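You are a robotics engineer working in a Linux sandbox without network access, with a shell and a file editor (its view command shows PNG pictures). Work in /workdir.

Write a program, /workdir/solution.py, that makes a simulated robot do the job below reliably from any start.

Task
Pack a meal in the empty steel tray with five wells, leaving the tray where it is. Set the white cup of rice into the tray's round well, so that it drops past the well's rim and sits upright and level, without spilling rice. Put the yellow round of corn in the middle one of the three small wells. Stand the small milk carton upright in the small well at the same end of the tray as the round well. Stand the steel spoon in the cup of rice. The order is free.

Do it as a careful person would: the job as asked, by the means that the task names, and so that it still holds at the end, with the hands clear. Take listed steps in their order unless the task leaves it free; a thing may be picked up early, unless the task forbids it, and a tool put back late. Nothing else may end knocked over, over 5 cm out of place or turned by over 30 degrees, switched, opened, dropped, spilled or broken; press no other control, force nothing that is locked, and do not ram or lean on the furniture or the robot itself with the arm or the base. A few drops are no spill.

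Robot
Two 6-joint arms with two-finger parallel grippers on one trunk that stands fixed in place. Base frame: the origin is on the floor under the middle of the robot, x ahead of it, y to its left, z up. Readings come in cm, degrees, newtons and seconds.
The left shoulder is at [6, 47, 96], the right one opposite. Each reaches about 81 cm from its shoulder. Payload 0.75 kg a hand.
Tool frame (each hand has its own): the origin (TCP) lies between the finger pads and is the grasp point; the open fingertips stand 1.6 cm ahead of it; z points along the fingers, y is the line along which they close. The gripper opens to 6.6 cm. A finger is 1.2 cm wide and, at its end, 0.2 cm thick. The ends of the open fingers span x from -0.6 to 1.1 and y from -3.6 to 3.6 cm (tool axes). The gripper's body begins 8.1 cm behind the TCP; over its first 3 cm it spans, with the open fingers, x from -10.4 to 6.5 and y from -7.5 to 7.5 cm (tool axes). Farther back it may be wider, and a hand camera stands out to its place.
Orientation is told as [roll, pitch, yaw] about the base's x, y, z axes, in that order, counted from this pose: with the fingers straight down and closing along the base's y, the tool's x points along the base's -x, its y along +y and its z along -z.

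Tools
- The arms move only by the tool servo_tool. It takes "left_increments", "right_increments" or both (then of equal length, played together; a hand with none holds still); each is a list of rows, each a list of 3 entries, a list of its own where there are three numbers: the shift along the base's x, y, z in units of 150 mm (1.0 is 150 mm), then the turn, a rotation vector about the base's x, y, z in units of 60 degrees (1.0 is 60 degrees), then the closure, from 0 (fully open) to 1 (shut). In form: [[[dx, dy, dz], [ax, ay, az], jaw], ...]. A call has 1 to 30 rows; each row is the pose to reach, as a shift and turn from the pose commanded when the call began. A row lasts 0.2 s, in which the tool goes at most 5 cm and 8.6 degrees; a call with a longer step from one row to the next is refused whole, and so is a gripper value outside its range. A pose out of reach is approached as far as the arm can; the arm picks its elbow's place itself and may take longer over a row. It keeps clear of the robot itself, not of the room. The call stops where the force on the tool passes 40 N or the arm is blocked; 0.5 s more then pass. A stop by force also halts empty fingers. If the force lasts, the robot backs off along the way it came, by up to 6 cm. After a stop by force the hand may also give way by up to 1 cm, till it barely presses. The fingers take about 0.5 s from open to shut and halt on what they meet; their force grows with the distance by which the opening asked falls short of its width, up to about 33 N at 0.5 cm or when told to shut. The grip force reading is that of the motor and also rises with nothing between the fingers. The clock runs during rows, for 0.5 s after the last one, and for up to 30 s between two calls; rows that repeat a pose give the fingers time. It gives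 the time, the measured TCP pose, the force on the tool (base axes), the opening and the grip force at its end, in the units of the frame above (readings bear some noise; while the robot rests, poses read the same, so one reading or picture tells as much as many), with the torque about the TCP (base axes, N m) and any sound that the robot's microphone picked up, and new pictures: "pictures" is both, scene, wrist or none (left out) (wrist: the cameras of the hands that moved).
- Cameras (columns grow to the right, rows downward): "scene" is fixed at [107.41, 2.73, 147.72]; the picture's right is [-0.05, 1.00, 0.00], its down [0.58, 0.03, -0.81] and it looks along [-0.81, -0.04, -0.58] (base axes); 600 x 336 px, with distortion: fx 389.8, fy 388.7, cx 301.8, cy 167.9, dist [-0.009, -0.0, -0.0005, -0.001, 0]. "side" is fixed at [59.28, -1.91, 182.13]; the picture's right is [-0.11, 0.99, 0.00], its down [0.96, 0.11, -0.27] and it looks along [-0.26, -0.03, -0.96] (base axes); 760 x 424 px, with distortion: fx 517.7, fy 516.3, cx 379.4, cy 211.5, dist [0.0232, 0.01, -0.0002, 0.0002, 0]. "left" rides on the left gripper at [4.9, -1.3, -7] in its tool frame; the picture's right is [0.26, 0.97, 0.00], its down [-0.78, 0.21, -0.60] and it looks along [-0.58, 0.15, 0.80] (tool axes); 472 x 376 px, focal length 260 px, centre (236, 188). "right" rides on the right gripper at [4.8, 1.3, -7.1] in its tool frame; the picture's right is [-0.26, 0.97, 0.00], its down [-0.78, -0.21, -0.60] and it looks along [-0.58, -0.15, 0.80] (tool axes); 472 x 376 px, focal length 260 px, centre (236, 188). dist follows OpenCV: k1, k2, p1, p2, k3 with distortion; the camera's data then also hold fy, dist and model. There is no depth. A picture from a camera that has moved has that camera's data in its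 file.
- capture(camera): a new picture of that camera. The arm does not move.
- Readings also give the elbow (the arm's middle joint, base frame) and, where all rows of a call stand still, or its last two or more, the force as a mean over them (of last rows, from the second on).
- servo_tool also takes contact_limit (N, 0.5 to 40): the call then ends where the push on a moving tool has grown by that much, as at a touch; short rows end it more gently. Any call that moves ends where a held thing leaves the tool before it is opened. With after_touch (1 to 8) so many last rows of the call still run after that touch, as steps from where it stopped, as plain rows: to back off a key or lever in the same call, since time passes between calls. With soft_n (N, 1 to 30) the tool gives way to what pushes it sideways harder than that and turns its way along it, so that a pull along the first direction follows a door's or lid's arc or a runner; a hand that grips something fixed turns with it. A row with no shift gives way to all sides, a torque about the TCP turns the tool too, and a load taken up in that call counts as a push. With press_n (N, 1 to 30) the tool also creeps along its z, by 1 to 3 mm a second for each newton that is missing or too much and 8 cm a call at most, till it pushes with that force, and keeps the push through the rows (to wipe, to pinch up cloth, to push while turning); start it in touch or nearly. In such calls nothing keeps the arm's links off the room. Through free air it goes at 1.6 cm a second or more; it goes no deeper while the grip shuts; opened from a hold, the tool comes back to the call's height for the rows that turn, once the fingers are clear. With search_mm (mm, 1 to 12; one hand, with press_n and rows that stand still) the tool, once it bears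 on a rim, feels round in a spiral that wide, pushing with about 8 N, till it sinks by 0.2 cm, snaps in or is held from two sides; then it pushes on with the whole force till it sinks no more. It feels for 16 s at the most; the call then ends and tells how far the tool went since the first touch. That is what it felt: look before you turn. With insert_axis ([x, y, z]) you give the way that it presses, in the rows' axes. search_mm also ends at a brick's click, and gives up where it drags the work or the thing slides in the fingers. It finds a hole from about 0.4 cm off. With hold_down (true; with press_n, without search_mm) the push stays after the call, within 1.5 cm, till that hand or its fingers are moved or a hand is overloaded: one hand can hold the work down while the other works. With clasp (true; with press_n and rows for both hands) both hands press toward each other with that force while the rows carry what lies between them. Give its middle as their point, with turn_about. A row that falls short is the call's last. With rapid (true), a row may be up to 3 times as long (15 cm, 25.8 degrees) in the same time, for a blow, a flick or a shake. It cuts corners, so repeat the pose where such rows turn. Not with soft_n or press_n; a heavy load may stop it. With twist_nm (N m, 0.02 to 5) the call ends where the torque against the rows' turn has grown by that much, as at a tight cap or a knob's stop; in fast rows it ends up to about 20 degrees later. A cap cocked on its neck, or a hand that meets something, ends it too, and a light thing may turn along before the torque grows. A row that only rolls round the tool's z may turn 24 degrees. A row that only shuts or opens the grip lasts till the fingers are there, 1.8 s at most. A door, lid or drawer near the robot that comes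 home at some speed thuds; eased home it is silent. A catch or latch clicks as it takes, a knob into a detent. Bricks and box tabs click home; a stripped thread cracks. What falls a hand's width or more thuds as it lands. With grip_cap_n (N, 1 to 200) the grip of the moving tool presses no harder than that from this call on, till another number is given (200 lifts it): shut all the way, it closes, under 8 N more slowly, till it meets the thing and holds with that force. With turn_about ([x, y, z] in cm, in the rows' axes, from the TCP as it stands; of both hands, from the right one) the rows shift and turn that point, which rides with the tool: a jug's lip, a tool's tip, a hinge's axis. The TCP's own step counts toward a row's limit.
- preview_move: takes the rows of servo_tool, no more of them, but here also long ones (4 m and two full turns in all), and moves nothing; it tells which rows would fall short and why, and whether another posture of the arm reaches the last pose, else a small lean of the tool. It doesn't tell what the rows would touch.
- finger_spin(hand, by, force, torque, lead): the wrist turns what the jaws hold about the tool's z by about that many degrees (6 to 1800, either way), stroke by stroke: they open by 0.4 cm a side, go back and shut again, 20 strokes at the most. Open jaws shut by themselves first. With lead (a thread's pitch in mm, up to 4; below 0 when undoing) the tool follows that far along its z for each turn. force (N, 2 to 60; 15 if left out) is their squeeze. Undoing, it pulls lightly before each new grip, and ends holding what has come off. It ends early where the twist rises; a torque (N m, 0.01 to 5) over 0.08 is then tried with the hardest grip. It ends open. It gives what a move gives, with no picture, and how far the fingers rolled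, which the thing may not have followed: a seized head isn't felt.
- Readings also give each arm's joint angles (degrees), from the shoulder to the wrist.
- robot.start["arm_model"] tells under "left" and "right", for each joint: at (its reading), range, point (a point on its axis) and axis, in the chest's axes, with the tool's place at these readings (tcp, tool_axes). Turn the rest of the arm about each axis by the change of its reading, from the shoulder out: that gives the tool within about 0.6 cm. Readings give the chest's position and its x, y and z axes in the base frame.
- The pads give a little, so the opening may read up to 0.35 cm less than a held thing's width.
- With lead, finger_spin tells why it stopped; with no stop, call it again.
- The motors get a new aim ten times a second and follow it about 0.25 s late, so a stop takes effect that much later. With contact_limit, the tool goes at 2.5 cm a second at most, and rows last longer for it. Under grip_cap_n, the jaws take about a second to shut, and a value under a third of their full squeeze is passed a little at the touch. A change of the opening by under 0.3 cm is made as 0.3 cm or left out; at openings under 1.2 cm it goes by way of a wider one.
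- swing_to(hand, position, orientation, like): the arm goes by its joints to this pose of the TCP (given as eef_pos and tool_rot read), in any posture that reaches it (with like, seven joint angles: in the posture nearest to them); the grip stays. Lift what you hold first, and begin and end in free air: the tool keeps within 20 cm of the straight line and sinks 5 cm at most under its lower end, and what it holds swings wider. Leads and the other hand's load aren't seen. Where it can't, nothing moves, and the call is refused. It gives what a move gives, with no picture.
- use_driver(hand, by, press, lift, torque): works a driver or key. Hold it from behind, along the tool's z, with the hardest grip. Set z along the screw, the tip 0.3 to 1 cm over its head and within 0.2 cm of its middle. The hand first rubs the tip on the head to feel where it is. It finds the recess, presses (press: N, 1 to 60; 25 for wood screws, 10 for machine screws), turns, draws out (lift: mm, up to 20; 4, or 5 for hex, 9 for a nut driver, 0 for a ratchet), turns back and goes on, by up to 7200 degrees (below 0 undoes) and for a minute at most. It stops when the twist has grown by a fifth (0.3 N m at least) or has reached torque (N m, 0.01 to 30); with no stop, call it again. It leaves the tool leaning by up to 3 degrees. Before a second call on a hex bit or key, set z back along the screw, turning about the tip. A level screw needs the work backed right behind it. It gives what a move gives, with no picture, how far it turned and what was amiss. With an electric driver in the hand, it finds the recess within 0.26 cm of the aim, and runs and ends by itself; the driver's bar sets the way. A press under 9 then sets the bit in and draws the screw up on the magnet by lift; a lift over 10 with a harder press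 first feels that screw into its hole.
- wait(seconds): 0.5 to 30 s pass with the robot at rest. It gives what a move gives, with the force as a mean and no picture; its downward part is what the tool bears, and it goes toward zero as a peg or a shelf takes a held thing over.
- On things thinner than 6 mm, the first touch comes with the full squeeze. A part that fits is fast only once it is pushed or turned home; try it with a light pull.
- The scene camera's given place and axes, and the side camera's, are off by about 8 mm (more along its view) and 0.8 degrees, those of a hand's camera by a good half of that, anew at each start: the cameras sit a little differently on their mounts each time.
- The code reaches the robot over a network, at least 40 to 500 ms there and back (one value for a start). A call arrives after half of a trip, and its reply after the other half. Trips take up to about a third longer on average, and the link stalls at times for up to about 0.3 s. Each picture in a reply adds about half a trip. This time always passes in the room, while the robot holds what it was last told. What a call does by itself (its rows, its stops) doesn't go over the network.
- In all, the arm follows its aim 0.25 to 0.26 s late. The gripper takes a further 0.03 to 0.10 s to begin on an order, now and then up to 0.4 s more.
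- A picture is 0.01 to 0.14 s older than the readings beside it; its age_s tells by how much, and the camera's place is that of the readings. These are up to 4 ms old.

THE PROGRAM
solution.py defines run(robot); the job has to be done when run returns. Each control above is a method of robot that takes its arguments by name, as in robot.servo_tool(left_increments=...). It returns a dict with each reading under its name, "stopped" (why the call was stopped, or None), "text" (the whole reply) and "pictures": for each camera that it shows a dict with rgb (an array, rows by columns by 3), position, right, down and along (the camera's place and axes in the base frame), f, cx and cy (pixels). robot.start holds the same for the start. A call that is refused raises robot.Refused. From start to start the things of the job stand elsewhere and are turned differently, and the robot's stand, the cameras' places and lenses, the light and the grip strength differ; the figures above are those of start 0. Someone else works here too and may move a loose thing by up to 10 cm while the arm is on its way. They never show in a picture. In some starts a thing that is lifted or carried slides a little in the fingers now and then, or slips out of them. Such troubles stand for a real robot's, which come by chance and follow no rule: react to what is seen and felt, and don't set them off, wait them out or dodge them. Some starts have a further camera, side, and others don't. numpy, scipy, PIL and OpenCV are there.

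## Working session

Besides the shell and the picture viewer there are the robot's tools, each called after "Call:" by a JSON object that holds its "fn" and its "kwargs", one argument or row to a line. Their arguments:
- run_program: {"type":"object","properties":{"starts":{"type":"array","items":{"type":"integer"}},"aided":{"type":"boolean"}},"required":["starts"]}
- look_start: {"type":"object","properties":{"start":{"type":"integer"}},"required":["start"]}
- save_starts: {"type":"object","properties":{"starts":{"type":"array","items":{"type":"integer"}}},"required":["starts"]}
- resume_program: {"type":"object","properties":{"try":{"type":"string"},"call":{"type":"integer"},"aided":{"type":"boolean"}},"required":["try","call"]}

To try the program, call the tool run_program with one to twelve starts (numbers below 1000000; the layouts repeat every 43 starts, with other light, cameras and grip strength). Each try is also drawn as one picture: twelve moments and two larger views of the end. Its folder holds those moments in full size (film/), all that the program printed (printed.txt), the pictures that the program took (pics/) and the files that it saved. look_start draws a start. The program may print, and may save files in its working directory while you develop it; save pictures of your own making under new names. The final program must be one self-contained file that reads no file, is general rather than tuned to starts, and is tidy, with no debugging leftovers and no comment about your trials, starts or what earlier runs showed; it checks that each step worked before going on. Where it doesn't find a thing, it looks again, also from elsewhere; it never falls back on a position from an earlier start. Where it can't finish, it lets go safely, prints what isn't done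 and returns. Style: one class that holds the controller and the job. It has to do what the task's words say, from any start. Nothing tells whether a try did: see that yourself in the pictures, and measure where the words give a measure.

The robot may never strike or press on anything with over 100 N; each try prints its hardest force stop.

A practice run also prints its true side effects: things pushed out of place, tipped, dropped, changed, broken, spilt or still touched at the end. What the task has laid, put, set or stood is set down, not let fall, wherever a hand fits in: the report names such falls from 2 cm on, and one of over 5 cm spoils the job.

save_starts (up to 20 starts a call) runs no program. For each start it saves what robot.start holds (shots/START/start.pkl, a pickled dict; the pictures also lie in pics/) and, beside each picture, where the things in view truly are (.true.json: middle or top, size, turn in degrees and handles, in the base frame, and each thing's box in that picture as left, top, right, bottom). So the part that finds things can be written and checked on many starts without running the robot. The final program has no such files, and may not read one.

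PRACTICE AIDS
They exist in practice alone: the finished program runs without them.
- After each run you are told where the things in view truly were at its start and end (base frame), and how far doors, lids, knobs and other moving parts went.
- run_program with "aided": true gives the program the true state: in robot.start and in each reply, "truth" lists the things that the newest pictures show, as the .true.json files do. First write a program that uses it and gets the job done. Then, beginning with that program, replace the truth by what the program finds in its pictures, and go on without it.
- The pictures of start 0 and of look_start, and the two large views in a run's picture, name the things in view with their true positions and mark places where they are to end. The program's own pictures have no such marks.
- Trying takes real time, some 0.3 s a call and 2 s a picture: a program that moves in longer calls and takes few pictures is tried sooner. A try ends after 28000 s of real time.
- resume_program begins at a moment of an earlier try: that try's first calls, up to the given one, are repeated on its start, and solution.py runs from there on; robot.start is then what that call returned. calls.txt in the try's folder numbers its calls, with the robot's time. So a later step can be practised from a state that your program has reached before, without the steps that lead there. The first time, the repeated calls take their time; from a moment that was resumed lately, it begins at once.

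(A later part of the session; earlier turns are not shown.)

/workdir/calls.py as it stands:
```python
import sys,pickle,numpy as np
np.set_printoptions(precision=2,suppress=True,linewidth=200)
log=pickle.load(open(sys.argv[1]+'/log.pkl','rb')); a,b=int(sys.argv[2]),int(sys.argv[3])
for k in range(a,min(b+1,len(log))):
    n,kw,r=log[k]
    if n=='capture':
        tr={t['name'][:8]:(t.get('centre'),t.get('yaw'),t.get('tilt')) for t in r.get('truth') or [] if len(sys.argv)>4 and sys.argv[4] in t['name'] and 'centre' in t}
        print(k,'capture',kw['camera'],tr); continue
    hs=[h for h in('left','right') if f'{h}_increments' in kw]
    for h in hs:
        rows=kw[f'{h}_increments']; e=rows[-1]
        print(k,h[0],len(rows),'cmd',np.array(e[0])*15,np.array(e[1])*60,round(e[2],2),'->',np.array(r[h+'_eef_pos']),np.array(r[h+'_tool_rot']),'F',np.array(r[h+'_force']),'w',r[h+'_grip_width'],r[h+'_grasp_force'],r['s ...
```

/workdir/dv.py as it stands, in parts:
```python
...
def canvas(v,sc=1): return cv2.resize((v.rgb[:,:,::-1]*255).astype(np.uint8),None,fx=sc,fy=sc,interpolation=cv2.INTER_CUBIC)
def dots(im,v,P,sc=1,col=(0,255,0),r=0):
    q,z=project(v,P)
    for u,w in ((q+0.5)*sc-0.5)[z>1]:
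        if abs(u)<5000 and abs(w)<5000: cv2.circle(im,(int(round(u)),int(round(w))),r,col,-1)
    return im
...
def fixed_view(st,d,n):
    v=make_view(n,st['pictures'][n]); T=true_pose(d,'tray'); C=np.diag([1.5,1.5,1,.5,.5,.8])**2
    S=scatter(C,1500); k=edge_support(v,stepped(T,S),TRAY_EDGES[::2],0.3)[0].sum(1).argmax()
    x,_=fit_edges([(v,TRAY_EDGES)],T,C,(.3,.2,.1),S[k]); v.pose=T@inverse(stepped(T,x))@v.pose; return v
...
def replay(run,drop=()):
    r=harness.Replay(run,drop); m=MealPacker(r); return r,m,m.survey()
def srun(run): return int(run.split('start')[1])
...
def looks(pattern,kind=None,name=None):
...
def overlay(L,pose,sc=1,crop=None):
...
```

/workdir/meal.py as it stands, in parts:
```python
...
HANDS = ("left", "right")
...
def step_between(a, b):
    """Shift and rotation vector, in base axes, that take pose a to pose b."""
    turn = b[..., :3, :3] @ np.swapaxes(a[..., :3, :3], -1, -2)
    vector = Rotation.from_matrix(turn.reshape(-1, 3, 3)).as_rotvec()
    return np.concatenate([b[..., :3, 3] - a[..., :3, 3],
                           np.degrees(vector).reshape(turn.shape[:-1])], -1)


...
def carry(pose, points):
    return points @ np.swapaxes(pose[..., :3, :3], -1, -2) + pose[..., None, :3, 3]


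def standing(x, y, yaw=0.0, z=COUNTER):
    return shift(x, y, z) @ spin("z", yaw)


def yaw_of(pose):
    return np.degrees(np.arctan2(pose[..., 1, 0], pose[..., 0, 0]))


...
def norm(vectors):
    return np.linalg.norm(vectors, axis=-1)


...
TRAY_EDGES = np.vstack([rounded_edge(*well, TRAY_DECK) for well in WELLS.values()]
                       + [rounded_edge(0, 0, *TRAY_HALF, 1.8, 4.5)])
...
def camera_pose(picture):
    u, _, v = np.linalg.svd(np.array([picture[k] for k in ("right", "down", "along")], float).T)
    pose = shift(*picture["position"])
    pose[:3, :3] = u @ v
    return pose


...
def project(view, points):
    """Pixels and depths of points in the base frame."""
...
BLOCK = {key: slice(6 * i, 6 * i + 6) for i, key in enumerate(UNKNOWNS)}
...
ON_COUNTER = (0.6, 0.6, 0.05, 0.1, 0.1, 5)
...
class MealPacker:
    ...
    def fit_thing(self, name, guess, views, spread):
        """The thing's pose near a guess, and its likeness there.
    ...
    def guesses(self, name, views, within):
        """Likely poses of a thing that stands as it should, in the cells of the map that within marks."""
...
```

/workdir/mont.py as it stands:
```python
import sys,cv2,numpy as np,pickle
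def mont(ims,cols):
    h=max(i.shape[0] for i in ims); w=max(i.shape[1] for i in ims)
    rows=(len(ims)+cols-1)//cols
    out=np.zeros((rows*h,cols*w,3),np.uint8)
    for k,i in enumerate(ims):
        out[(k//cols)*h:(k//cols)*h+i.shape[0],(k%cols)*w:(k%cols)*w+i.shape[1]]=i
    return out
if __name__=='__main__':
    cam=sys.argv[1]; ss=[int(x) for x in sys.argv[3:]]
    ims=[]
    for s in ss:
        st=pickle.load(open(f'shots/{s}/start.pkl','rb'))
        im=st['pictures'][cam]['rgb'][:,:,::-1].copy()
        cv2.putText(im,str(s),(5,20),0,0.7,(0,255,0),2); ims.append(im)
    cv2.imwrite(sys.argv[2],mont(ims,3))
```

View /workdir/v/a.png

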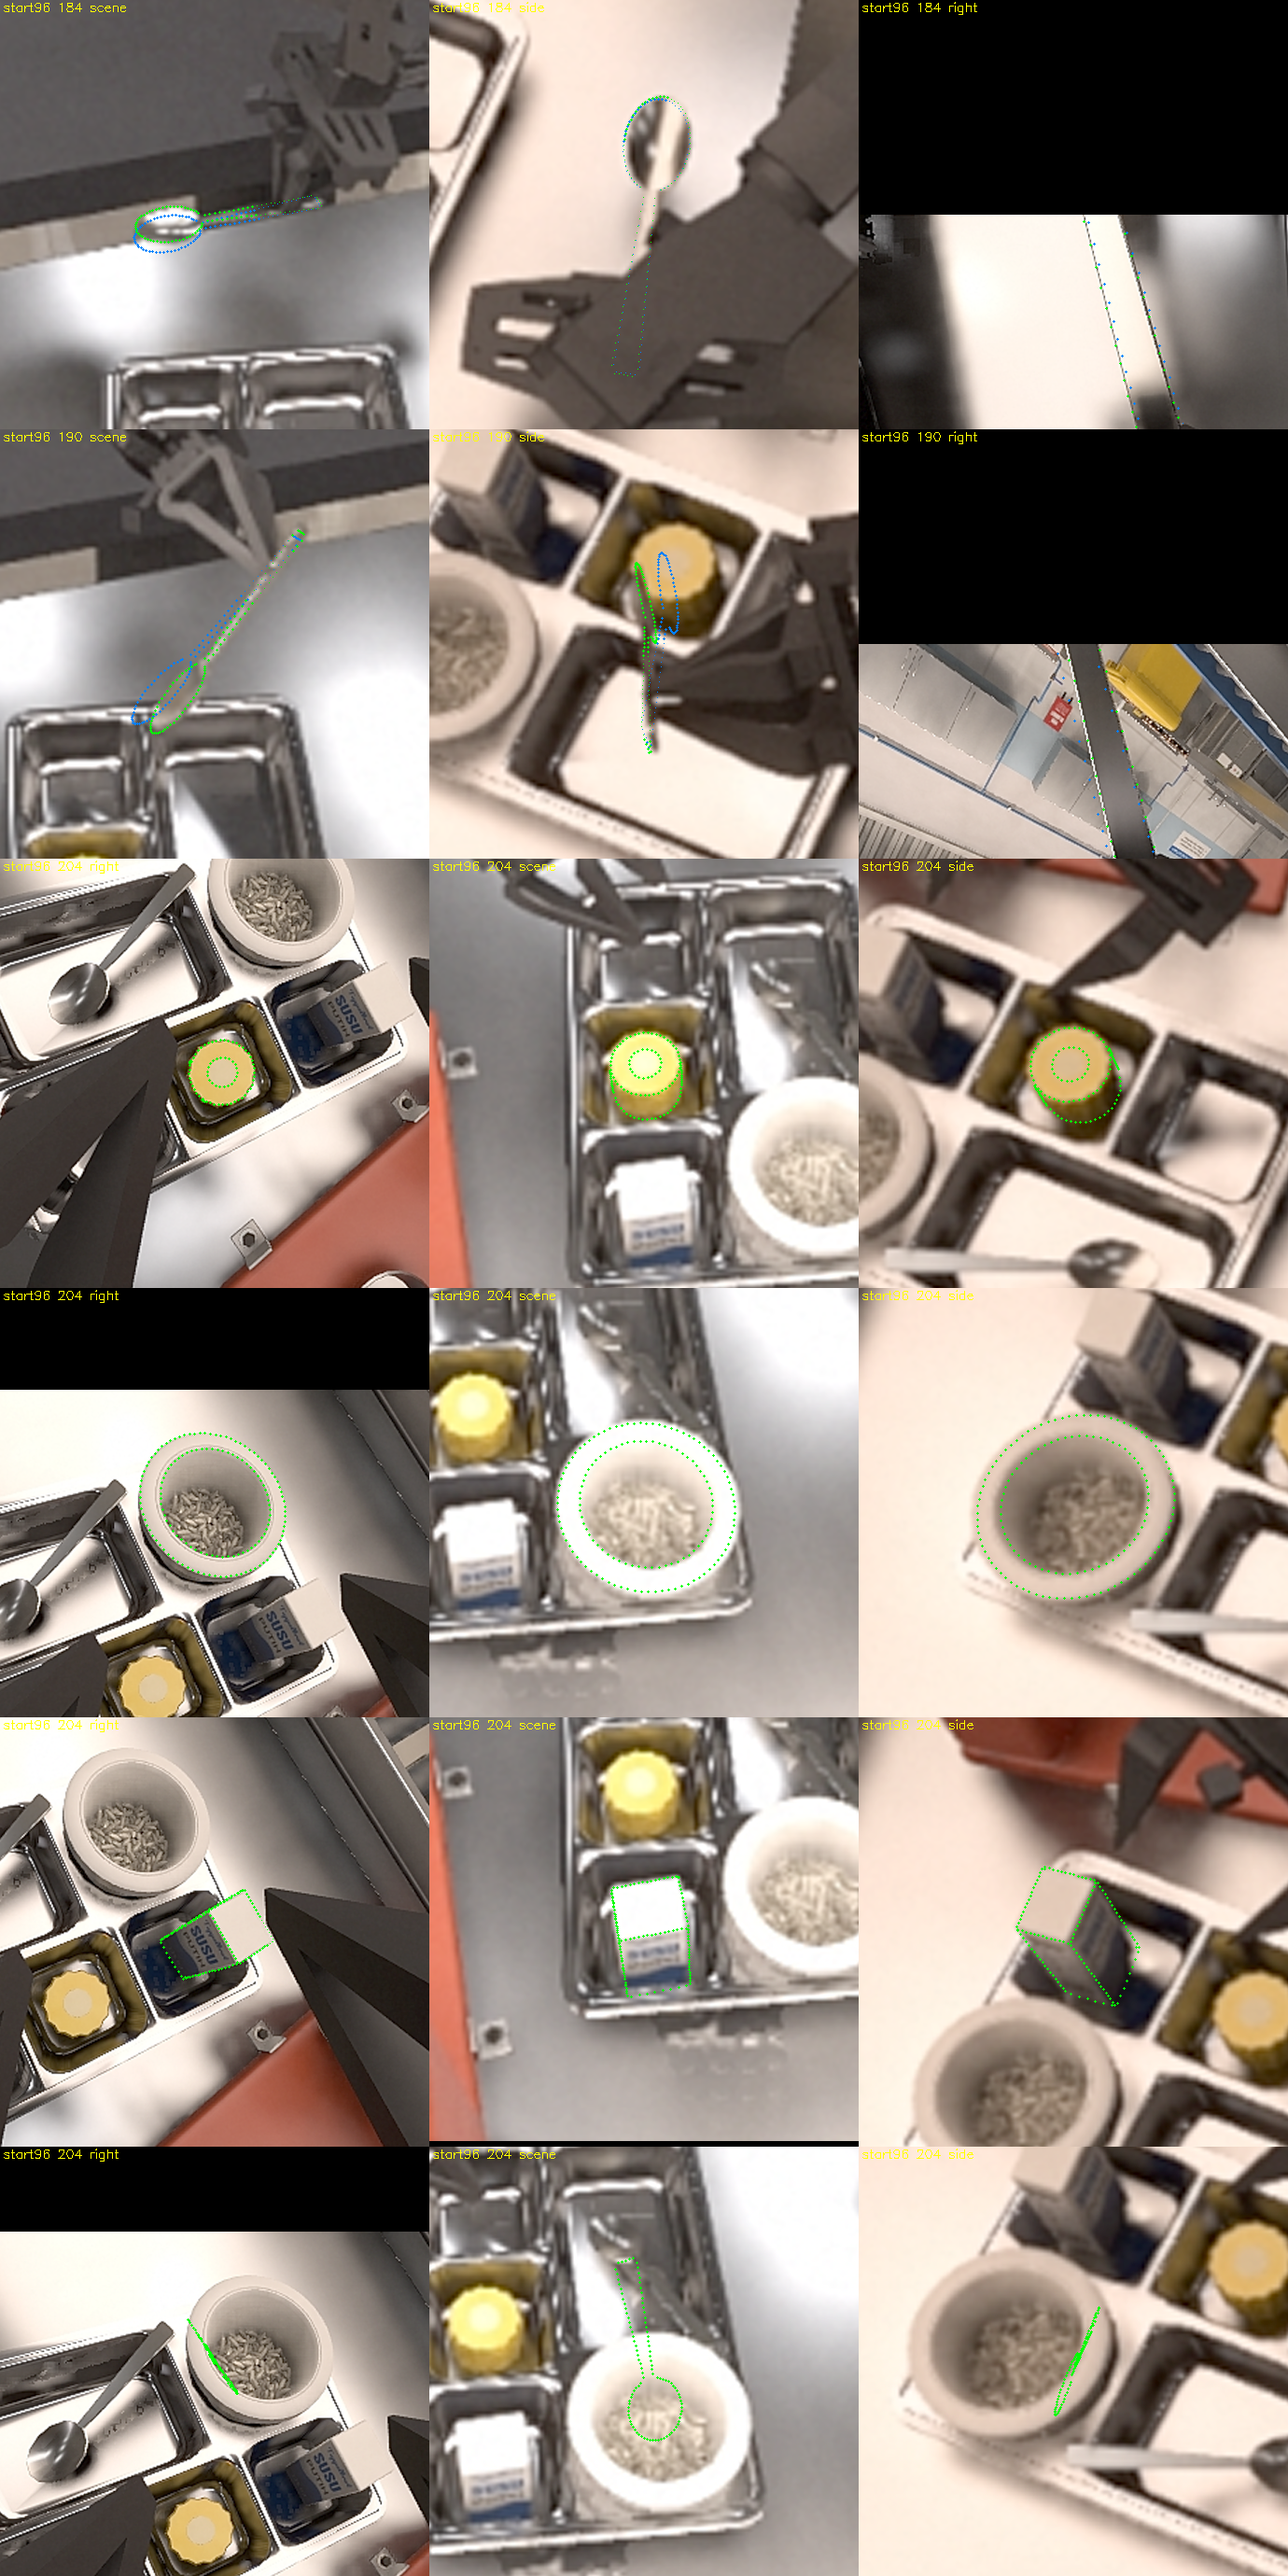

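```bash
cd /workdir; python calls.py runs/028_start96 166 200 2>&1 | cut -c1-220; python - <<'E'
import pickle
L=pickle.load(open('runs/028_start96/log.pkl','rb'))
for k in (181,185,186,187,191,196,198):
    print(k,L[k][2]['text'][:900],'\n')
E
cat src/1_geometry.py | sed -n 95,215p
```

```text
166 capture right {}
167 capture scene {}
168 capture side {}
169 r 17 cmd [-22.78  13.33 -10.27] [ 19.65  21.35 -84.85] 0.0 -> [34.01 -6.73 97.64] [ 4.3 15.1 92.3] F [4.5 4.5 6.5] w 6.61 0.1  
170 capture right {}
171 r 3 cmd [0. 0. 0.] [0. 0. 0.] 0.35 -> [33.95 -6.72 97.54] [ 4.3 15.3 92.4] F [-1.1 -1.2  3.4] w 4.3 0.0  
172 r 8 cmd [ 1.02 -0.02 -7.14] [-1.15 -2.21  5.25] 0.35 -> [34.93 -6.76 90.58] [ 2.4 16.4 96.6] F [-0.1 -1.   4.1] w 4.3 0.2  
173 capture right {}
174 r 3 cmd [0. 0. 0.] [0. 0. 0.] 0.58 -> [34.92 -6.79 90.41] [ 2.2 16.6 96.7] F [3.2 5.6 4.3] w 2.81 0.0  
175 r 5 cmd [ 0.1  -0.44 -2.06] [0.05 0.   0.28] 0.58 -> [34.9  -7.05 88.47] [ 2.2 16.5 97.2] F [2.4 5.3 5.8] w 2.81 0.2  
176 r 5 cmd [ 0.16 -0.7  -1.35] [-0.04 -0.02 -0.25] 0.58 -> [35.02 -7.74 86.85] [ 2.3 16.7 97.1] F [3.4 7.2 3.6] w 2.81 0.1  
177 r 2 cmd [ 0.03 -0.02  0.28] [ 0.17 -0.09 -0.14] 0.58 -> [35.02 -7.77 86.82] [ 2.4 16.8 97.1] F [4.9 8.6 1.6] w 2.81 0.1  
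178 r 2 cmd [0.03 0.01 0.31] [ 0.28 -0.18 -0.11] 0.58 -> [35.02 -7.88 86.66] [ 2.4 16.9 96.9] F [10.8 17.5  3.7] w 2.79 0.2  
179 r 22 cmd [0. 0. 0.] [0. 0. 0.] 0.58 -> [35.05 -7.89 86.65] [ 2.1 16.6 96.7] F [ 6.9 11.5  8.1] w 2.75 0.1  
180 r 3 cmd [0. 0. 0.] [0. 0. 0.] 1.0 -> [35.02 -7.86 86.65] [ 2.1 16.5 96.8] F [3.5 6.1 6.4] w 1.06 24.0  
181 r 10 cmd [0. 0. 9.] [0. 0. 0.] 1.0 -> [35.   -7.91 93.6 ] [ 3.7 18.1 97.1] F [-0.7 -3.4 -8.8] w 1.06 24.2  
182 capture scene {}
183 capture side {}
184 capture right {}
185 r 25 cmd [ 8.04 -8.64 11.77] [  2.61 -39.41 -45.82] 1.0 -> [ 32.36 -11.82 108.25] [ 5.4 18.2 95.9] F [ -4.   -4.6 -11.4] w 1.06 23.6  
186 r 25 cmd [19.15  1.83  3.17] [ 45.24 -78.27 -14.25] 1.0 -> [ 51.21 -10.17 112.44] [-74.6 -31.6  91. ] F [3.9 7.1 3.9] w 1.03 24.4  
187 r 5 cmd [ 0.91  1.14 -3.38] [ 3.08 -3.41  3.92] 1.0 -> [ 52.1   -9.1  109.65] [-79.6 -35.1  98. ] F [2.  2.4 5.6] w 1.03 23.8  
188 capture scene {}
189 capture side {}
190 capture right {}
191 r 23 cmd [12.2  -3.47 -7.27] [ 52.67  -7.14 -27.38] 1.0 -> [ 64.08 -12.56 101.61] [-80.3 -86.5  68.7] F [-16.5 -15.4   2.1] w 1.04 23.9  
192 r 2 cmd [-0.08 -0.02  0.81] [ 0.33 -2.76 -0.45] 1.0 -> [ 64.09 -12.67 102.28] [-124.   -86.8  111.8] F [-14.4 -15.    3.3] w 1.04 24.3  
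193 r 5 cmd [-0.1   0.1  -2.35] [ 0.01 -0.34  0.11] 1.0 -> [ 64.13 -12.6  100.56] [-147.8  -86.6  135.7] F [4.4 3.4 4.7] w 1.04 24.0  
194 r 2 cmd [-0.14  0.03 -0.59] [-0.62  0.77  0.01] 1.0 -> [ 64.07 -12.7  100.16] [-136.2  -86.5  124. ] F [0.4 0.2 4.4] w 1.04 23.8  
195 r 5 cmd [-0.08  0.14 -2.18] [-0.1   0.31  0.13] 1.0 -> [ 63.9  -12.58  97.83] [-123.3  -86.6  111.2] F [4.8 3.9 4.3] w 1.04 24.1  
196 r 10 cmd [0. 0. 0.] [0. 0. 0.] 1.0 -> [ 64.07 -12.53  97.33] [-129.1  -86.   117.1] F [-13.3 -11.7   8. ] w 1.04 23.4  
197 r 3 cmd [0. 0. 0.] [0. 0. 0.] 0.57 -> [ 64.09 -12.57  96.85] [-125.8  -86.3  113.8] F [2.  3.4 4.3] w 2.84 0.0  
198 r 8 cmd [-5.91  1.04  2.83] [0. 0. 0.] 0.57 -> [ 58.42 -11.46  97.27] [-101.2  -84.9   89.3] F [14.8 15.1 -7.4] w 2.84 0.1  
199 r 3 cmd [0. 0. 0.] [0. 0. 0.] 0.0 -> [ 58.32 -11.55  97.29] [-101.   -84.9   88.8] F [ 5.3  4.6 -5.8] w 6.61 0.1  
200 r 25 cmd [  0.2  -10.21   9.93] [121.2   48.78 -25.11] 0.0 -> [ 58.64 -21.71 107.25] [ 29.6  33.2 -92.2] F [-0.7 -0.9 -5.4] w 6.61 0.0  
181 t: 333.0
left_eef_pos: [26.68, 33.8, 114.35]
left_tool_rot: [0.6, 1.9, -48.1]
left_force: [-0.4, 0.6, -0.6]
left_ft_torque: [-0.02, 0.03, 0.01]
left_grip_width: 6.59
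left_grasp_force: 0.1
left_joint angles: [33.5, -18.3, 0.0, 92.9, -1.2, 107.2, -15.0]
left_elbow: [2.81, 49.1, 126.41]
right_eef_pos: [35.0, -7.91, 93.6]
right_tool_rot: [3.7, 18.1, 97.1]
right_force: [-0.7, -3.4, -8.8]
right_ft_torque: [0.26, -0.14, 0.03]
right_grip_width: 1.06
right_grasp_force: 24.2
right_joint angles: [57.0, 41.1, 0.0, 53.0, -8.9, 102.2, -40.2]
right_elbow: [19.23, -26.7, 114.7]
right joints allow a turn about the tool's z of: [210.0, -130.0]
chest position: [-0.01, 0.02, 96.0]
chest axes: [[1.0, 0.0, 0.0], [0.0, 1.0, 0.0], [0.0, 0.0, 1.0]] 

185 t: 336.8
left_eef_pos: [26.68, 33.8, 114.35]
left_tool_rot: [0.6, 1.9, -48.1]
left_force: [1.1, 0.3, -0.8]
left_ft_torque: [0.0, 0.0, -0.04]
left_grip_width: 6.59
left_grasp_force: 0.0
left_joint angles: [33.5, -18.3, 0.0, 92.9, -1.2, 107.2, -15.0]
left_elbow: [2.81, 49.1, 126.41]
right_eef_pos: [32.36, -11.82, 108.25]
right_tool_rot: [5.4, 18.2, 95.9]
right_force: [-4.0, -4.6, -11.4]
right_ft_torque: [0.23, -0.24, -0.01]
right_grip_width: 1.06
right_grasp_force: 23.6
right_joint angles: [56.5, 33.0, 0.0, 39.1, -8.9, 125.2, -42.6]
right_elbow: [17.8, -29.19, 117.9]
right hand out of reach, approached as far as the arm can: row 9 (row 9: joint 5 at its end (1 is at the shoulder); short by 0.8 cm and 0.0 degrees)
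right joints allow a turn about the tool's z of: [210.0, -130.0]
chest position: [-0.01, 0.02, 96.0]
chest axes: [[1.0, 0.0, 0.0], [0.0, 1.0, 0.0], [0.0, 0.0, 1.0]] 

186 t: 342.4
left_eef_pos: [26.68, 33.8, 114.35]
left_tool_rot: [0.6, 1.9, -48.1]
left_force: [-0.1, 1.5, -1.2]
left_ft_torque: [-0.01, 0.01, -0.01]
left_grip_width: 6.59
left_grasp_force: 0.1
left_joint angles: [33.5, -18.3, 0.0, 92.9, -1.2, 107.2, -15.0]
left_elbow: [2.81, 49.1, 126.41]
right_eef_pos: [51.21, -10.17, 112.44]
right_tool_rot: [-74.6, -31.6, 91.0]
right_force: [3.9, 7.1, 3.9]
right_ft_torque: [0.0, 0.09, -0.29]
right_grip_width: 1.03
right_grasp_force: 24.4
right_joint angles: [52.3, 14.6, 0.0, 88.0, -84.3, 42.1, 36.8]
right_elbow: [14.11, -36.39, 123.51]
right joints allow a turn about the tool's z of: [130.0, -210.0]
chest position: [-0.01, 0.02, 96.0]
chest axes: [[1.0, 0.0, 0.0], [0.0, 1.0, 0.0], [0.0, 0.0, 1.0]] 

187 t: 344.0
left_eef_pos: [26.68, 33.8, 114.35]
left_tool_rot: [0.6, 1.9, -48.1]
left_force: [0.5, -0.6, 0.6]
left_ft_torque: [0.0, 0.0, 0.04]
left_grip_width: 6.59
left_grasp_force: 0.1
left_joint angles: [33.5, -18.3, 0.0, 92.9, -1.2, 107.2, -15.0]
left_elbow: [2.81, 49.1, 126.41]
right_eef_pos: [52.1, -9.1, 109.65]
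right_tool_rot: [-79.6, -35.1, 98.0]
right_force: [2.0, 2.4, 5.6]
right_ft_torque: [0.09, 0.05, -0.08]
right_grip_width: 1.03
right_grasp_force: 23.8
right_joint angles: [50.9, 17.1, 0.0, 93.0, -102.6, 37.4, 57.6]
right_elbow: [15.2, -35.7, 122.9]
right joints allow a turn about the tool's z of: [110.0, -230.0]
chest position: [-0.01, 0.02, 96.0]
chest axes: [[1.0, 0.0, 0.0], [0.0, 1.0, 0.0], [0.0, 0.0, 1.0]] 

191 t: 350.6
left_eef_pos: [26.68, 33.8, 114.35]
left_tool_rot: [0.6, 1.9, -48.1]
left_force: [-0.1, 0.4, -0.1]
left_ft_torque: [0.0, 0.0, 0.0]
left_grip_width: 6.59
left_grasp_force: 0.0
left_joint angles: [33.5, -18.3, 0.0, 92.9, -1.2, 107.2, -15.0]
left_elbow: [2.81, 49.1, 126.41]
right_eef_pos: [64.08, -12.56, 101.61]
right_tool_rot: [-80.3, -86.5, 68.7]
right_force: [-16.5, -15.4, 2.1]
right_ft_torque: [-0.01, 0.14, 0.34]
right_grip_width: 1.04
right_grasp_force: 23.9
right_joint angles: [45.0, 47.6, 0.0, 61.9, -101.7, 58.5, 109.1]
right_elbow: [24.53, -28.5, 111.79]
right joints allow a turn about the tool's z of: [60.0, -280.0]
chest position: [-0.01, 0.02, 96.0]
chest axes: [[1.0, 0.0, 0.0], [0.0, 1.0, 0.0], [0.0, 0.0, 1.0]] 

196 t: 358.4
left_eef_pos: [26.68, 33.8, 114.35]
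left_tool_rot: [0.6, 1.9, -48.1]
left_force: [0.7, 0.1, 0.3]
left_mean force: [0.12, -0.11, 0.01]
left_ft_torque: [0.04, 0.0, 0.01]
left_grip_width: 6.59
left_grasp_force: 0.1
left_joint angles: [33.5, -18.3, 0.0, 92.9, -1.2, 107.2, -15.0]
left_elbow: [2.8, 49.09, 126.3]
right_eef_pos: [64.07, -12.53, 97.33]
right_tool_rot: [-129.1, -86.0, 117.1]
right_force: [-13.3, -11.7, 8.0]
right_mean force: [-9.33, -9.31, 7.02]
right_ft_torque: [0.02, 0.18, 0.21]
right_grip_width: 1.04
right_grasp_force: 23.4
right_joint angles: [45.0, 52.7, 0.0, 62.9, -108.1, 61.7, 117.8]
right_elbow: [25.39, -27.61, 109.4]
right joints allow a turn about the tool's z of: [50.0, -290.0]
chest position: [-0.02, 0.02, 96.0]
chest axes: [[1.0, 0.0, 0.0001], [0.0, 1.0, 0.0], [-0.0001, 0.0, 1.0]] 

198 t: 362.0
left_eef_pos: [26.68, 33.8, 114.35]
left_tool_rot: [0.6, 1.9, -48.1]
left_force: [-0.5, 0.5, -0.1]
left_ft_torque: [-0.01, 0.0, 0.01]
left_grip_width: 6.59
left_grasp_force: 0.0
left_joint angles: [33.5, -18.3, 0.0, 92.9, -1.2, 107.2, -15.0]
left_elbow: [2.8, 49.09, 126.3]
right_eef_pos: [58.42, -11.46, 97.27]
right_tool_rot: [-101.2, -84.9, 89.3]
right_force: [14.8, 15.1, -7.4]
right_ft_torque: [-0.06, 0.08, 0.34]
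right_grip_width: 2.84
right_grasp_force: 0.1
right_joint angles: [50.3, 46.3, 0.0, 74.9, -106.2, 66.9, 119.6]
right_elbow: [22.51, -27.2, 112.39]
right joints allow a turn about the tool's z of: [50.0, -290.0]
chest position: [-0.01, 0.02, 96.0]
chest axes: [[1.0, 0.0, 0.0], [0.0, 1.0, 0.0], [0.0, 0.0, 1.0]] 

def grid(*axes):
    """All combinations of the values, as one flat array for each axis."""
    return [a.ravel() for a in np.meshgrid(*axes, indexing="ij")]


# ---------------------------------------------------------------- the arms

SHOULDER = {"left": np.array([6.0, 47.0, 96.0]), "right": np.array([6.0, -47.0, 96.0])}
MIRROR = {"left": -1, "right": 1}
UPPER_ARM, FOREARM, HAND, ELBOW_CRANK = 30.59, 30.0, 20.0, 78.69
REACH = UPPER_ARM + FOREARM
JOINTS_LOW = np.array([-120, -100, 5, -115, 10, -168])
JOINTS_HIGH = np.array([120, 66, 175, 115, 121, 168])
POINTING_DOWN = spin("y", 180)
OPENING = 6.6
FINGERTIP = np.array([0.37, 0.0, 1.55])
PINCH = np.array([0.33, 0.0, 0.75])     # the middle of the fingers' hold
DOWN = np.array([0.0, 0.0, -1.0])


def other_hand(hand):
    return HANDS[hand == "left"]


def backed(tool, distance):
    return tool @ shift(z=-np.asarray(distance))


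def lifted(pose, height):
    return shift(z=height) @ pose


def withdrawn(tool):
    return lifted(backed(tool, 6), 3)


def pointing(azimuth, tilt, roll=0.0):
    """Tool orientation whose fingers lean by tilt from straight down toward azimuth."""
    return spin("z", azimuth) @ spin("y", -np.asarray(tilt)) @ POINTING_DOWN @ spin("z", roll)


def forward(hand, joints):
    """Poses of the elbow, the wrist and the tool."""
    q = np.moveaxis(joints, -1, 0)
    m = MIRROR[hand]
    elbow = (shift(*SHOULDER[hand]) @ spin("z", m * q[0]) @ spin("y", q[1] - ELBOW_CRANK)
             @ shift(UPPER_ARM))
    wrist = elbow @ spin("y", q[2] - 90 + ELBOW_CRANK) @ shift(FOREARM)
    tool = (wrist @ spin("x", m * q[3]) @ spin("y", q[4]) @ spin("x", m * q[5])
            @ shift(HAND) @ spin("y", 90))
    return elbow, wrist, tool


def wrist_point(tool):
    return tool[..., :3, 3] - HAND * tool[..., :3, 2]


def joints_for(hand, tool):
    """Joint angles for tool poses, and the reach that is to spare (below 0: not reachable)."""
    w = wrist_point(tool) - SHOULDER[hand]
    d = np.clip(norm(w), 1.0, REACH - 1e-3)
    azimuth = np.degrees(np.arctan2(w[..., 1], w[..., 0]))
    rise = np.arcsin(w[..., 2] / norm(w)) + np.arccos(
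        (UPPER_ARM ** 2 + d ** 2 - FOREARM ** 2) / (2 * UPPER_ARM * d))
    bend = np.arccos((d ** 2 - UPPER_ARM ** 2 - FOREARM ** 2) / (2 * UPPER_ARM * FOREARM))
    r = spin("y", np.degrees(rise - bend)) @ spin("z", -azimuth) @ tool @ spin("y", -90)
    m = MIRROR[hand]
    joints = np.stack([m * azimuth, ELBOW_CRANK - np.degrees(rise),
                       np.degrees(bend) + 90 - ELBOW_CRANK,
                       m * np.degrees(np.arctan2(r[..., 1, 0], -r[..., 2, 0])),
                       np.degrees(np.arccos(np.clip(r[..., 0, 0], -1, 1))),
                       m * np.degrees(np.arctan2(r[..., 0, 1], r[..., 0, 2]))], -1)
    inside = np.minimum(joints - JOINTS_LOW, JOINTS_HIGH - joints).min(-1)
    return joints, np.minimum(REACH - 0.4 - norm(w), inside / 4)


def paced(path, pace):
    """One pose for each row along a finely sampled path: up to pace cm a row, less at its ends."""
    steps = step_between(path[:-1], path[1:])
    effort = np.maximum(norm(steps[:, :3]) / pace, norm(steps[:, 3:]) / (2 * pace))
    effort = np.concatenate([[0], np.cumsum(effort)])
    count = int(effort[-1]) + (3 if effort[-1] > 1 else 1)
    speed = np.minimum(np.minimum(np.arange(1, count + 1), np.arange(count, 0, -1)), 3 if count > 4 else 1)
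    marks = np.interp(np.cumsum(speed) / speed.sum() * effort[-1], effort, np.arange(len(path)))
    index = np.minimum(marks.astype(int), len(steps) - 1)
    return np.concatenate([stepped(path[index], steps[index] * (marks - index)[:, None]), path[-1:]])


def block(xs, ys, zs):
    return np.stack(grid(xs, ys, zs), -1)


def finger_points(width, side):
    """Corners of one finger's sections, from its tip back to the gripper's body."""
    rows = []
    for back in (0, 0.7, 1.4, 2.2, 3, 4, 5, 6.5, 8):
        flare = min(back, 6.5)
        xs = np.linspace(-0.12 - 0.37 * flare, 0.85 + 0.2 * flare + 0.03 * flare ** 2, 2 + (back > 2))
        ys = side * (width / 2 + np.array([0.1 * back, 0.25 + 0.42 * flare]))
        rows.append(block(xs, ys, [FINGERTIP[2] - back]))
    return np.vstack(rows)


HAND_PARTS = [block([-2.5, 0, 2.5], np.linspace(-7.8, 7.8, 8), [-8.1, -10.5]),    # rail
              block([4, 6.6], [-2.8, 0, 2.8], [-7.2, -9.7]),                      # camera
              block([-10.6, -8, -5.5], [-2.7, 0, 2.7], [-10.5, -14.5]),           # motor
              block([-3.2, 3.2], [-3.2, 3.2], [-12.5, -15, -17.5, -20])]          # wrist


def finger_edges(width):
    """The edges of the fingers' ends that the hand's own camera sees."""
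    lines = []
    for side in (-1, 1):
        y = width / 2
        for a, b in (((-0.11, y, 1.556), (0.84, y, 1.556)),
                     ((-0.11, y, 1.556), (-1.2, y + 0.28, -1.444)),
                     ((0.84, y + 0.24, 1.556), (1.445, y + 1.54, -1.444))):
            lines.append(line_edge(np.multiply(a, (1, side, 1)), np.multiply(b, (1, side, 1)), 0.2))
    return np.vstack(lines)
```

```bash
cd /workdir; cat > t50.py <<'E'
import pickle,glob,re,numpy as np
tot=0
for f in sorted(glob.glob('runs/0[12]*/log.pkl')):
    try: L=pickle.load(open(f,'rb'))
    except Exception as e: continue
    tot+=1
    for k,(n,kw,r) in enumerate(L):
        t=r.get('text','')
        if n=='servo_tool' and ('out of reach' in t):
            h='left' if 'left_increments' in kw else 'right'
            rows=kw[h+'_increments']; prev=[x for x in L[:k] if h+'_eef_pos' in x[2]][-1][2]
            d=np.array(r[h+'_eef_pos'])-prev[h+'_eef_pos']-15*np.array(rows[-1][0])
            line=[l for l in t.split('\n') if 'out of reach' in l][0]
            print(f[5:-8],k,len(rows),'dt %.1f'%(r['t']-prev['t']),'miss %.1f'%np.linalg.norm(d),r['stopped'],line[55:200])
print(tot)
E
python t50.py
```

```text
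017_start19 175 20 dt 3.1 miss 13.5 None an: row 11 (row 11: joint 5 at its end (1 is at the shoulder); short by 0.7 cm and 3.0 degrees)
017_start19 179 2 dt 3.1 miss 1.0 None an: row 1 (row 1: joint 5 at its end (1 is at the shoulder); short by 0.7 cm and 0.0 degrees)
017_start19 180 25 dt 1.7 miss 20.7 None an: row 2 (row 2: joint 5 at its end (1 is at the shoulder); short by 1.4 cm and 2.0 degrees)
028_start96 4 18 dt 1.6 miss 14.1 None an: row 5 (row 5: joint 5 at its end (1 is at the shoulder); short by 1.8 cm and 0.0 degrees)
028_start96 18 16 dt 0.9 miss 24.4 None an: row 1 (row 1: joint 5 at its end (1 is at the shoulder); short by 1.1 cm and 1.0 degrees)
028_start96 20 20 dt 1.2 miss 20.8 None an: row 1 (row 1: joint 5 at its end (1 is at the shoulder); short by 1.1 cm and 2.0 degrees)
028_start96 22 13 dt 1.2 miss 27.4 None an: row 1 (row 1: joint 5 at its end (1 is at the shoulder); short by 1.1 cm and 1.0 degrees)
028_start96 24 14 dt 1.3 miss 13.0 None an: row 1 (row 1: joint 5 at its end (1 is at the shoulder); short by 0.9 cm and 1.0 degrees)
028_start96 26 12 dt 1.2 miss 14.4 None an: row 1 (row 1: joint 5 at its end (1 is at the shoulder); short by 0.9 cm and 1.0 degrees)
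028_start96 59 25 dt 0.9 miss 32.3 None an: row 1 (row 1: joint 5 at its end (1 is at the shoulder); short by 1.0 cm and 1.0 degrees)
028_start96 185 25 dt 3.8 miss 12.0 None an: row 9 (row 9: joint 5 at its end (1 is at the shoulder); short by 0.8 cm and 0.0 degrees)
67
```

```bash
cd /workdir; cat > t51.py <<'E'
from dv import *
import sys
for L in looks(sys.argv[1],'search','spoon'):
    print(L.k,L.station,len(L.views))
    m=L.m
    for g in m.guesses('spoon',L.views,True):
        p,l=m.fit_thing('spoon',g,L.views,ON_COUNTER); print(g[:2,3],yaw_of(g),'->',p[:2,3],round(yaw_of(p)),round(l,2))
    g=standing(32.3,0.6,-76)
    p,l=m.fit_thing('spoon',g,L.views,ON_COUNTER); print('true ->',p[:2,3],round(yaw_of(p)),round(l,2))
    ims=overlay(L,p)
    cv2.imwrite(f'v/a{L.k}.png',mont(ims,4))
E
python t51.py 028_start115
```

```text
28 [ 53. -27.  85.] 12
[46.75  2.75] -84.00000000000003 -> [47.64  2.66] -93 0.21
[50.  3.] -72.00000000000001 -> [49.18  3.05] -85 0.22
[56.75  3.  ] 108.0 -> [57.43  2.94] 94 0.08
[46.75  6.  ] -80.00000000000003 -> [47.82  6.24] -90 0.21
[46.5 11. ] -87.99999999999999 -> [47.5 10.9] -92 0.23
[49.75  8.  ] -76.00000000000001 -> [48.19  7.16] -82 0.08
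[46.   8.5] -76.00000000000001 -> [46.92  8.04] -85 0.2
[50.   5.5] -72.00000000000001 -> [49.09  5.12] -86 0.25
true -> [32.64  1.02] -76 0.31
53 [ 51. -26.  85.] 12
[49.75  2.75] 76.0 -> [49.46  3.07] 72 0.16
[57.    3.75] -72.00000000000001 -> [57.23  3.73] -76 0.32
[46.5  6. ] -80.00000000000003 -> [47.72  6.17] -90 0.21
[46.25  2.5 ] -80.00000000000003 -> [47.74  2.24] -90 0.19
[49.75  8.25] -80.00000000000003 -> [47.73  7.58] -89 0.18
[56.5   1.25] 104.0 -> [56.71  2.43] 103 0.21
[46.75 -0.75] 84.0 -> [47.    0.24] 87 0.16
[46.5  11.25] -84.00000000000003 -> [47.55 11.43] -90 0.23
true -> [32.48  0.83] -76 0.33
```

View /workdir/v/a28.png

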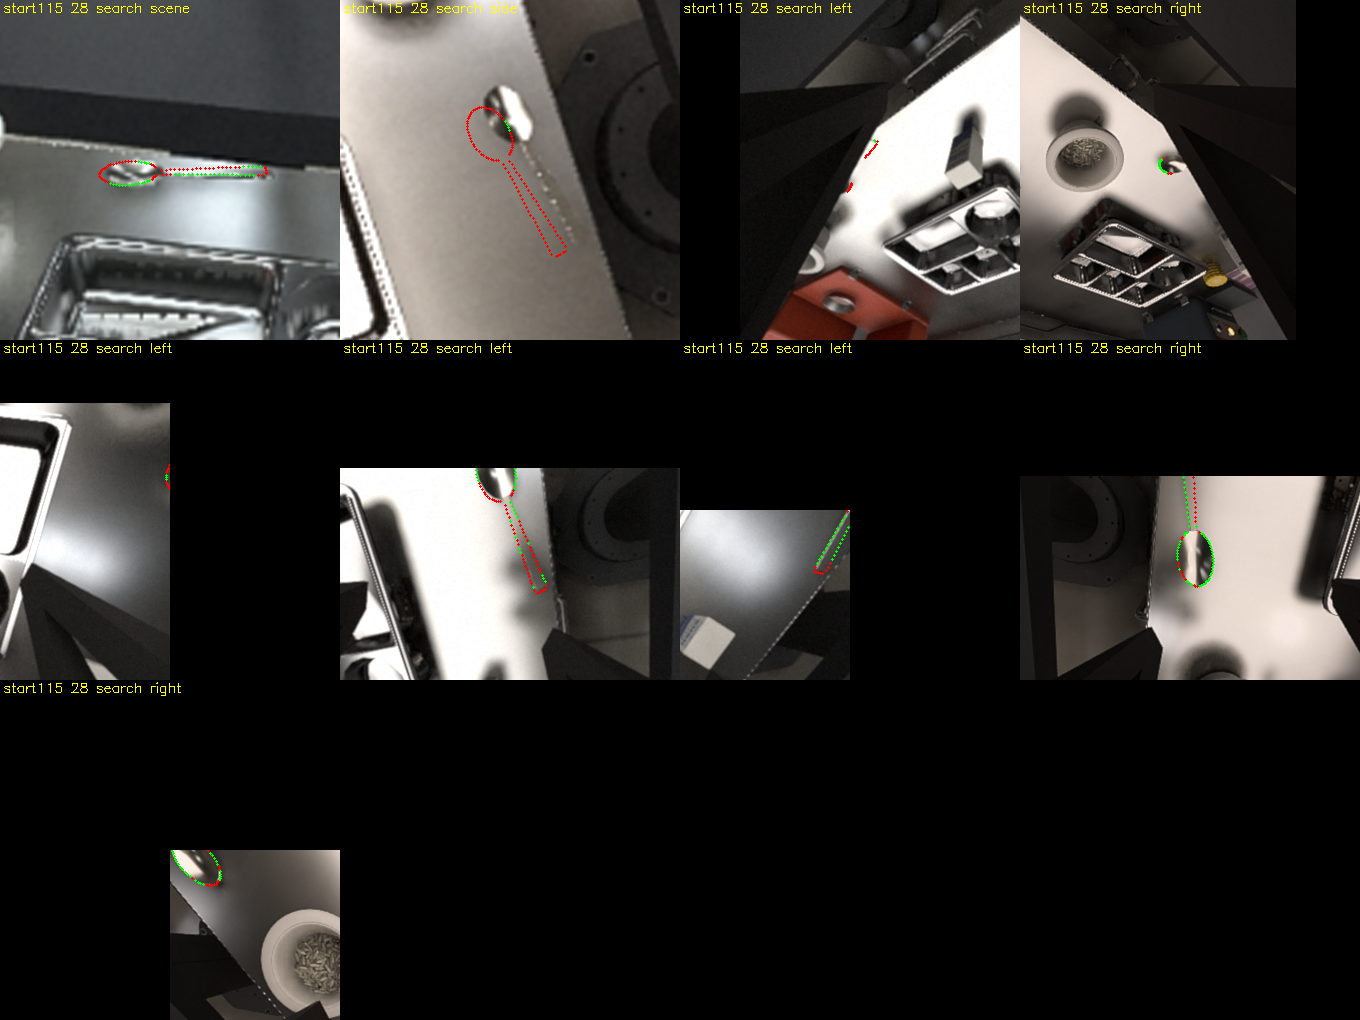

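```bash
cd /workdir; cat > t52.py <<'E'
from dv import *
import sys
r,m,views=replay('runs/'+sys.argv[1])
print(m.poses['tray'][:3,3],yaw_of(m.poses['tray']),m.station)
for k in BLOCK: print(k,m.state[BLOCK[k]])
ims=[]
for v in views:
    print(v.name,round(v.tray_fit,2),end='; ')
    z=1 if v.name in HANDS else 2
    im=canvas(v,z); P=carry(m.poses['tray'],TRAY_EDGES[:,:3]); dots(im,v,P,z,(0,255,0),0)
    if v.name not in HANDS:
        c=(project(v,P)[0].mean(0)*z).astype(int); im=np.pad(im,((188,188),(236,236),(0,0)))[c[1]:c[1]+376,c[0]:c[0]+472].copy()
    ims.append(im)
cv2.imwrite('v/a.png',mont(ims[:6],3))
E
python t52.py 028_start115; cat runs/028_start115/pics/000_side.json | head -c 900
```

```text
[58.01  8.59 85.  ] -178.61535811742118 [ 53. -27.  85.]
tray [-0.24  0.34 -0.    0.   -0.    1.38]
scene [-0.39  0.6   2.05 -0.44 -1.11 -0.42]
side [-1.34  0.    7.51  0.05  0.23  0.41]
('left', 'joints') [-1.25  0.56 -1.2   1.46  1.54 -0.5 ]
('right', 'joints') [ 0.27  0.42 -0.82 -0.12 -1.31 -1.03]
('left', 'mount') [-0.17 -0.02  0.46  0.21  0.34  0.07]
('right', 'mount') [-0.22 -0.2   0.04 -0.15 -0.08  0.72]
('left', 'play') [ 0.01  0.05  0.02  0.07 -0.03 -0.02]
('right', 'play') [0. 0. 0. 0. 0. 0.]
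('scene', 'play') [-0.01  0.    0.01  0.   -0.   -0.  ]
('side', 'play') [-0.01  0.    0.03  0.    0.    0.  ]
scene 0.51; side 0.56; left 0.67; right 0.7; left 0.61; left 0.77; left 0.66; left 0.83; right 0.73; right 0.7; right 0.0; right 0.0; {"position": [44.78, 8.59, 190.33], "right": [-0.9573, 0.2892, 0.0], "down": [0.2859, 0.9464, -0.1504], "along": [-0.0435, -0.144, -0.9886], "f": 416.3, "cx": 379.4, "cy": 211.5, "fy": 415.1, "dist": [0.0232, 0.01, -0.0002, 0.0002, 0], "model": "radial", "age_s": 0.031}
```

View /workdir/v/a.png

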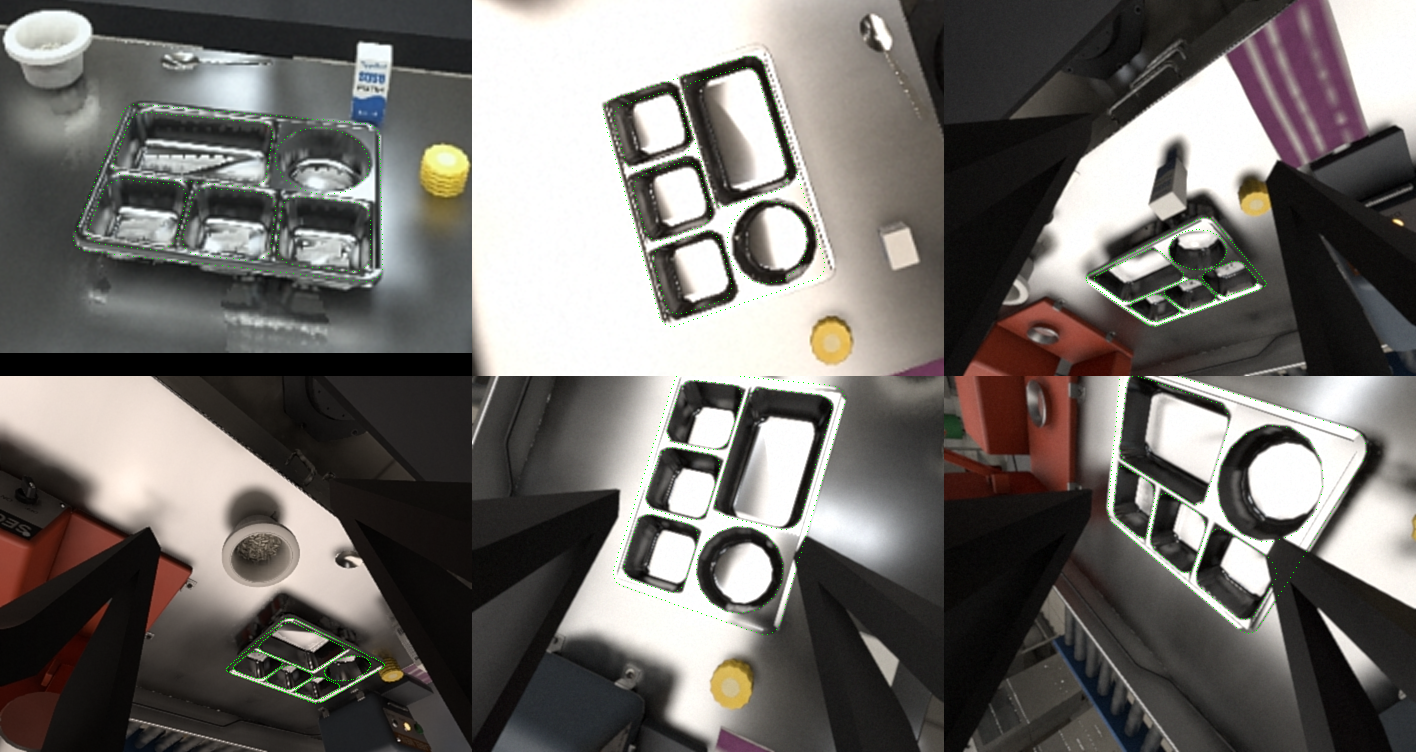

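```bash
cd /workdir; cat > t53.py <<'E'
from dv import *
seen=set(); rows=[]
for f in sorted(glob.glob('runs/0*/looks.pkl')):
    run=f.split('/')[1]; s=srun(run)
    if s in seen: continue
    try: Ls=pickle.load(open(f,'rb')); log=pickle.load(open(f.replace('looks','log'),'rb'))
    except Exception: continue
    if not Ls: continue
    seen.add(s); pics=log[0][2]['pictures']; out=f'{run:14s}'
    for n in ('scene','side'):
        if n not in pics: continue
        G=camera_pose(pics[n]); vs=[d for L in Ls for d in L['views'] if d['name']==n]
        for d in (vs[0],vs[-1]):
            e=step_between(G,d['pose']); c=e[:3]@G[:3,:3]; out+=f' {n} {c[0]:5.1f}{c[1]:5.1f}{c[2]:5.1f} |'
    print(out,Ls[0]['station'][:2])
E
python t53.py
```

```text
018_start0     scene  -0.6 -2.3 -1.8 | scene  -1.1 -2.8 -1.7 | [ 50. -35.]
018_start28    scene   1.9 -0.8 -1.0 | scene   2.6 -0.6 -0.8 | [ 57. -33.]
018_start29    scene   0.5 -2.5  1.4 | scene   1.0 -3.4  1.4 | [ 52. -25.]
018_start30    scene   0.1  0.3 -0.1 | scene   0.5  0.1 -0.1 | [ 54. -27.]
018_start31    scene  -0.2 -1.1 -1.3 | scene  -0.2 -1.9 -1.3 | [ 54. -37.]
018_start32    scene   0.1 -0.8 -0.3 | scene  -0.2 -1.4 -0.4 | [ 52. -40.]
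019_start44    scene  -0.6 -0.6 -2.6 | scene  -0.2 -1.0 -2.7 | side   0.6  0.5 -1.2 | side   1.4  0.8 -0.9 | [ 53. -30.]
019_start45    scene   1.0 -3.1 -1.5 | scene   1.3 -3.9 -1.5 | side   0.9 -0.5 -0.2 | side   2.7 -1.4  0.0 | [ 51. -36.]
019_start47    scene  -1.3 -0.6 -2.0 | scene  -2.1 -1.5 -2.3 | side   0.5 -0.5 -0.8 | side   0.7 -0.8 -0.7 | [ 49. -36.]
019_start48    scene   0.0 -1.7 -0.9 | scene   0.3 -3.5 -1.2 | side   0.6  0.7 -0.4 | side   1.8  1.5 -0.0 | [ 57. -37.]
019_start50    scene   0.6 -1.6 -2.0 | scene   0.7 -2.3 -2.1 | side   0.2 -0.0 -1.5 | side  -0.8 -0.5 -2.0 | [ 50. -31.]
026_start59    scene   0.1 -2.0 -1.7 | scene  -0.5 -2.4 -1.7 | side  -0.8  0.7 -1.9 | side  -2.4  2.0 -1.6 | [ 50. -40.]
026_start65    scene   0.4 -0.5 -2.2 | scene   0.1 -0.5 -2.2 | side  -0.8 -0.9 -2.3 | side  -2.5 -2.2 -2.1 | [ 55. -37.]
026_start67    scene  -0.1 -1.5 -1.2 | scene  -0.2 -2.2 -1.2 | side   0.8 -1.1 -5.6 | side   0.5 -1.6 -5.9 | [ 51. -35.]
027_start51    scene   0.5 -1.0 -2.8 | scene   0.8 -2.0 -3.1 | side   0.4  0.1 -1.3 | side   0.9 -0.8 -1.2 | [ 54. -38.]
027_start52    scene   1.0 -0.1 -1.0 | scene   1.4 -0.2 -1.1 | side   0.0 -0.7 -1.2 | side   0.1 -1.9 -0.8 | [ 49. -31.]
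027_start54    scene  -0.3 -0.3 -0.2 | scene  -0.2 -0.2 -0.3 | side   0.8 -0.3 -1.5 | side   1.8 -1.1 -1.1 | [ 51. -36.]
028_start105   scene   0.6  0.2  0.5 | scene   1.2  0.2  0.3 | side  -0.2 -0.8 -2.3 | side   0.4 -1.8 -1.9 | [ 51. -26.]
028_start106   scene  -0.7 -0.5  0.6 | scene  -1.7 -1.0  0.7 | side   0.6  0.1 -3.0 | side   0.9  1.6 -3.1 | [ 51. -25.]
028_start107   scene   0.7 -0.2 -1.5 | scene   1.5 -0.3 -1.6 | side   0.6 -0.0 -1.3 | side   1.4 -0.3 -1.1 | [ 50. -31.]
028_start112   scene  -0.3 -0.7 -1.0 | scene  -0.7 -1.0 -1.2 | side   0.5 -0.3 -0.7 | side   1.6 -0.8 -0.3 | [ 50. -31.]
028_start115   scene   0.6 -1.9 -0.8 | scene   1.2 -3.5 -0.3 | side   1.3 -1.5 -7.4 | side   0.1 -2.0 -8.7 | [ 53. -27.]
028_start86    scene   0.6  0.4 -2.1 | scene   0.8  0.2 -2.2 | side  -0.2 -0.2 -1.9 | side  -0.0 -1.0 -1.9 | [ 50. -36.]
028_start89    scene   0.9  0.0  1.3 | scene   1.4  0.1  1.3 | side   0.2 -0.7 -1.3 | side   0.3 -1.9 -1.1 | [ 52. -36.]
028_start92    scene  -0.0 -0.5 -2.3 | scene   0.0 -0.7 -2.6 | side   0.2 -2.2 -5.5 | side   0.5 -3.0 -5.7 | [ 57. -31.]
028_start96    scene   0.2 -0.6 -0.2 | scene   0.9 -0.9 -0.3 | side   0.5 -0.8 -0.4 | side   0.3 -0.6 -0.5 | [ 52. -35.]
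028_start99    scene   1.1 -1.7 -1.9 | scene   1.1 -2.2 -2.1 | side   0.7  0.4 -0.2 | side   1.7  0.9 -0.0 | [ 51. -35.]
```

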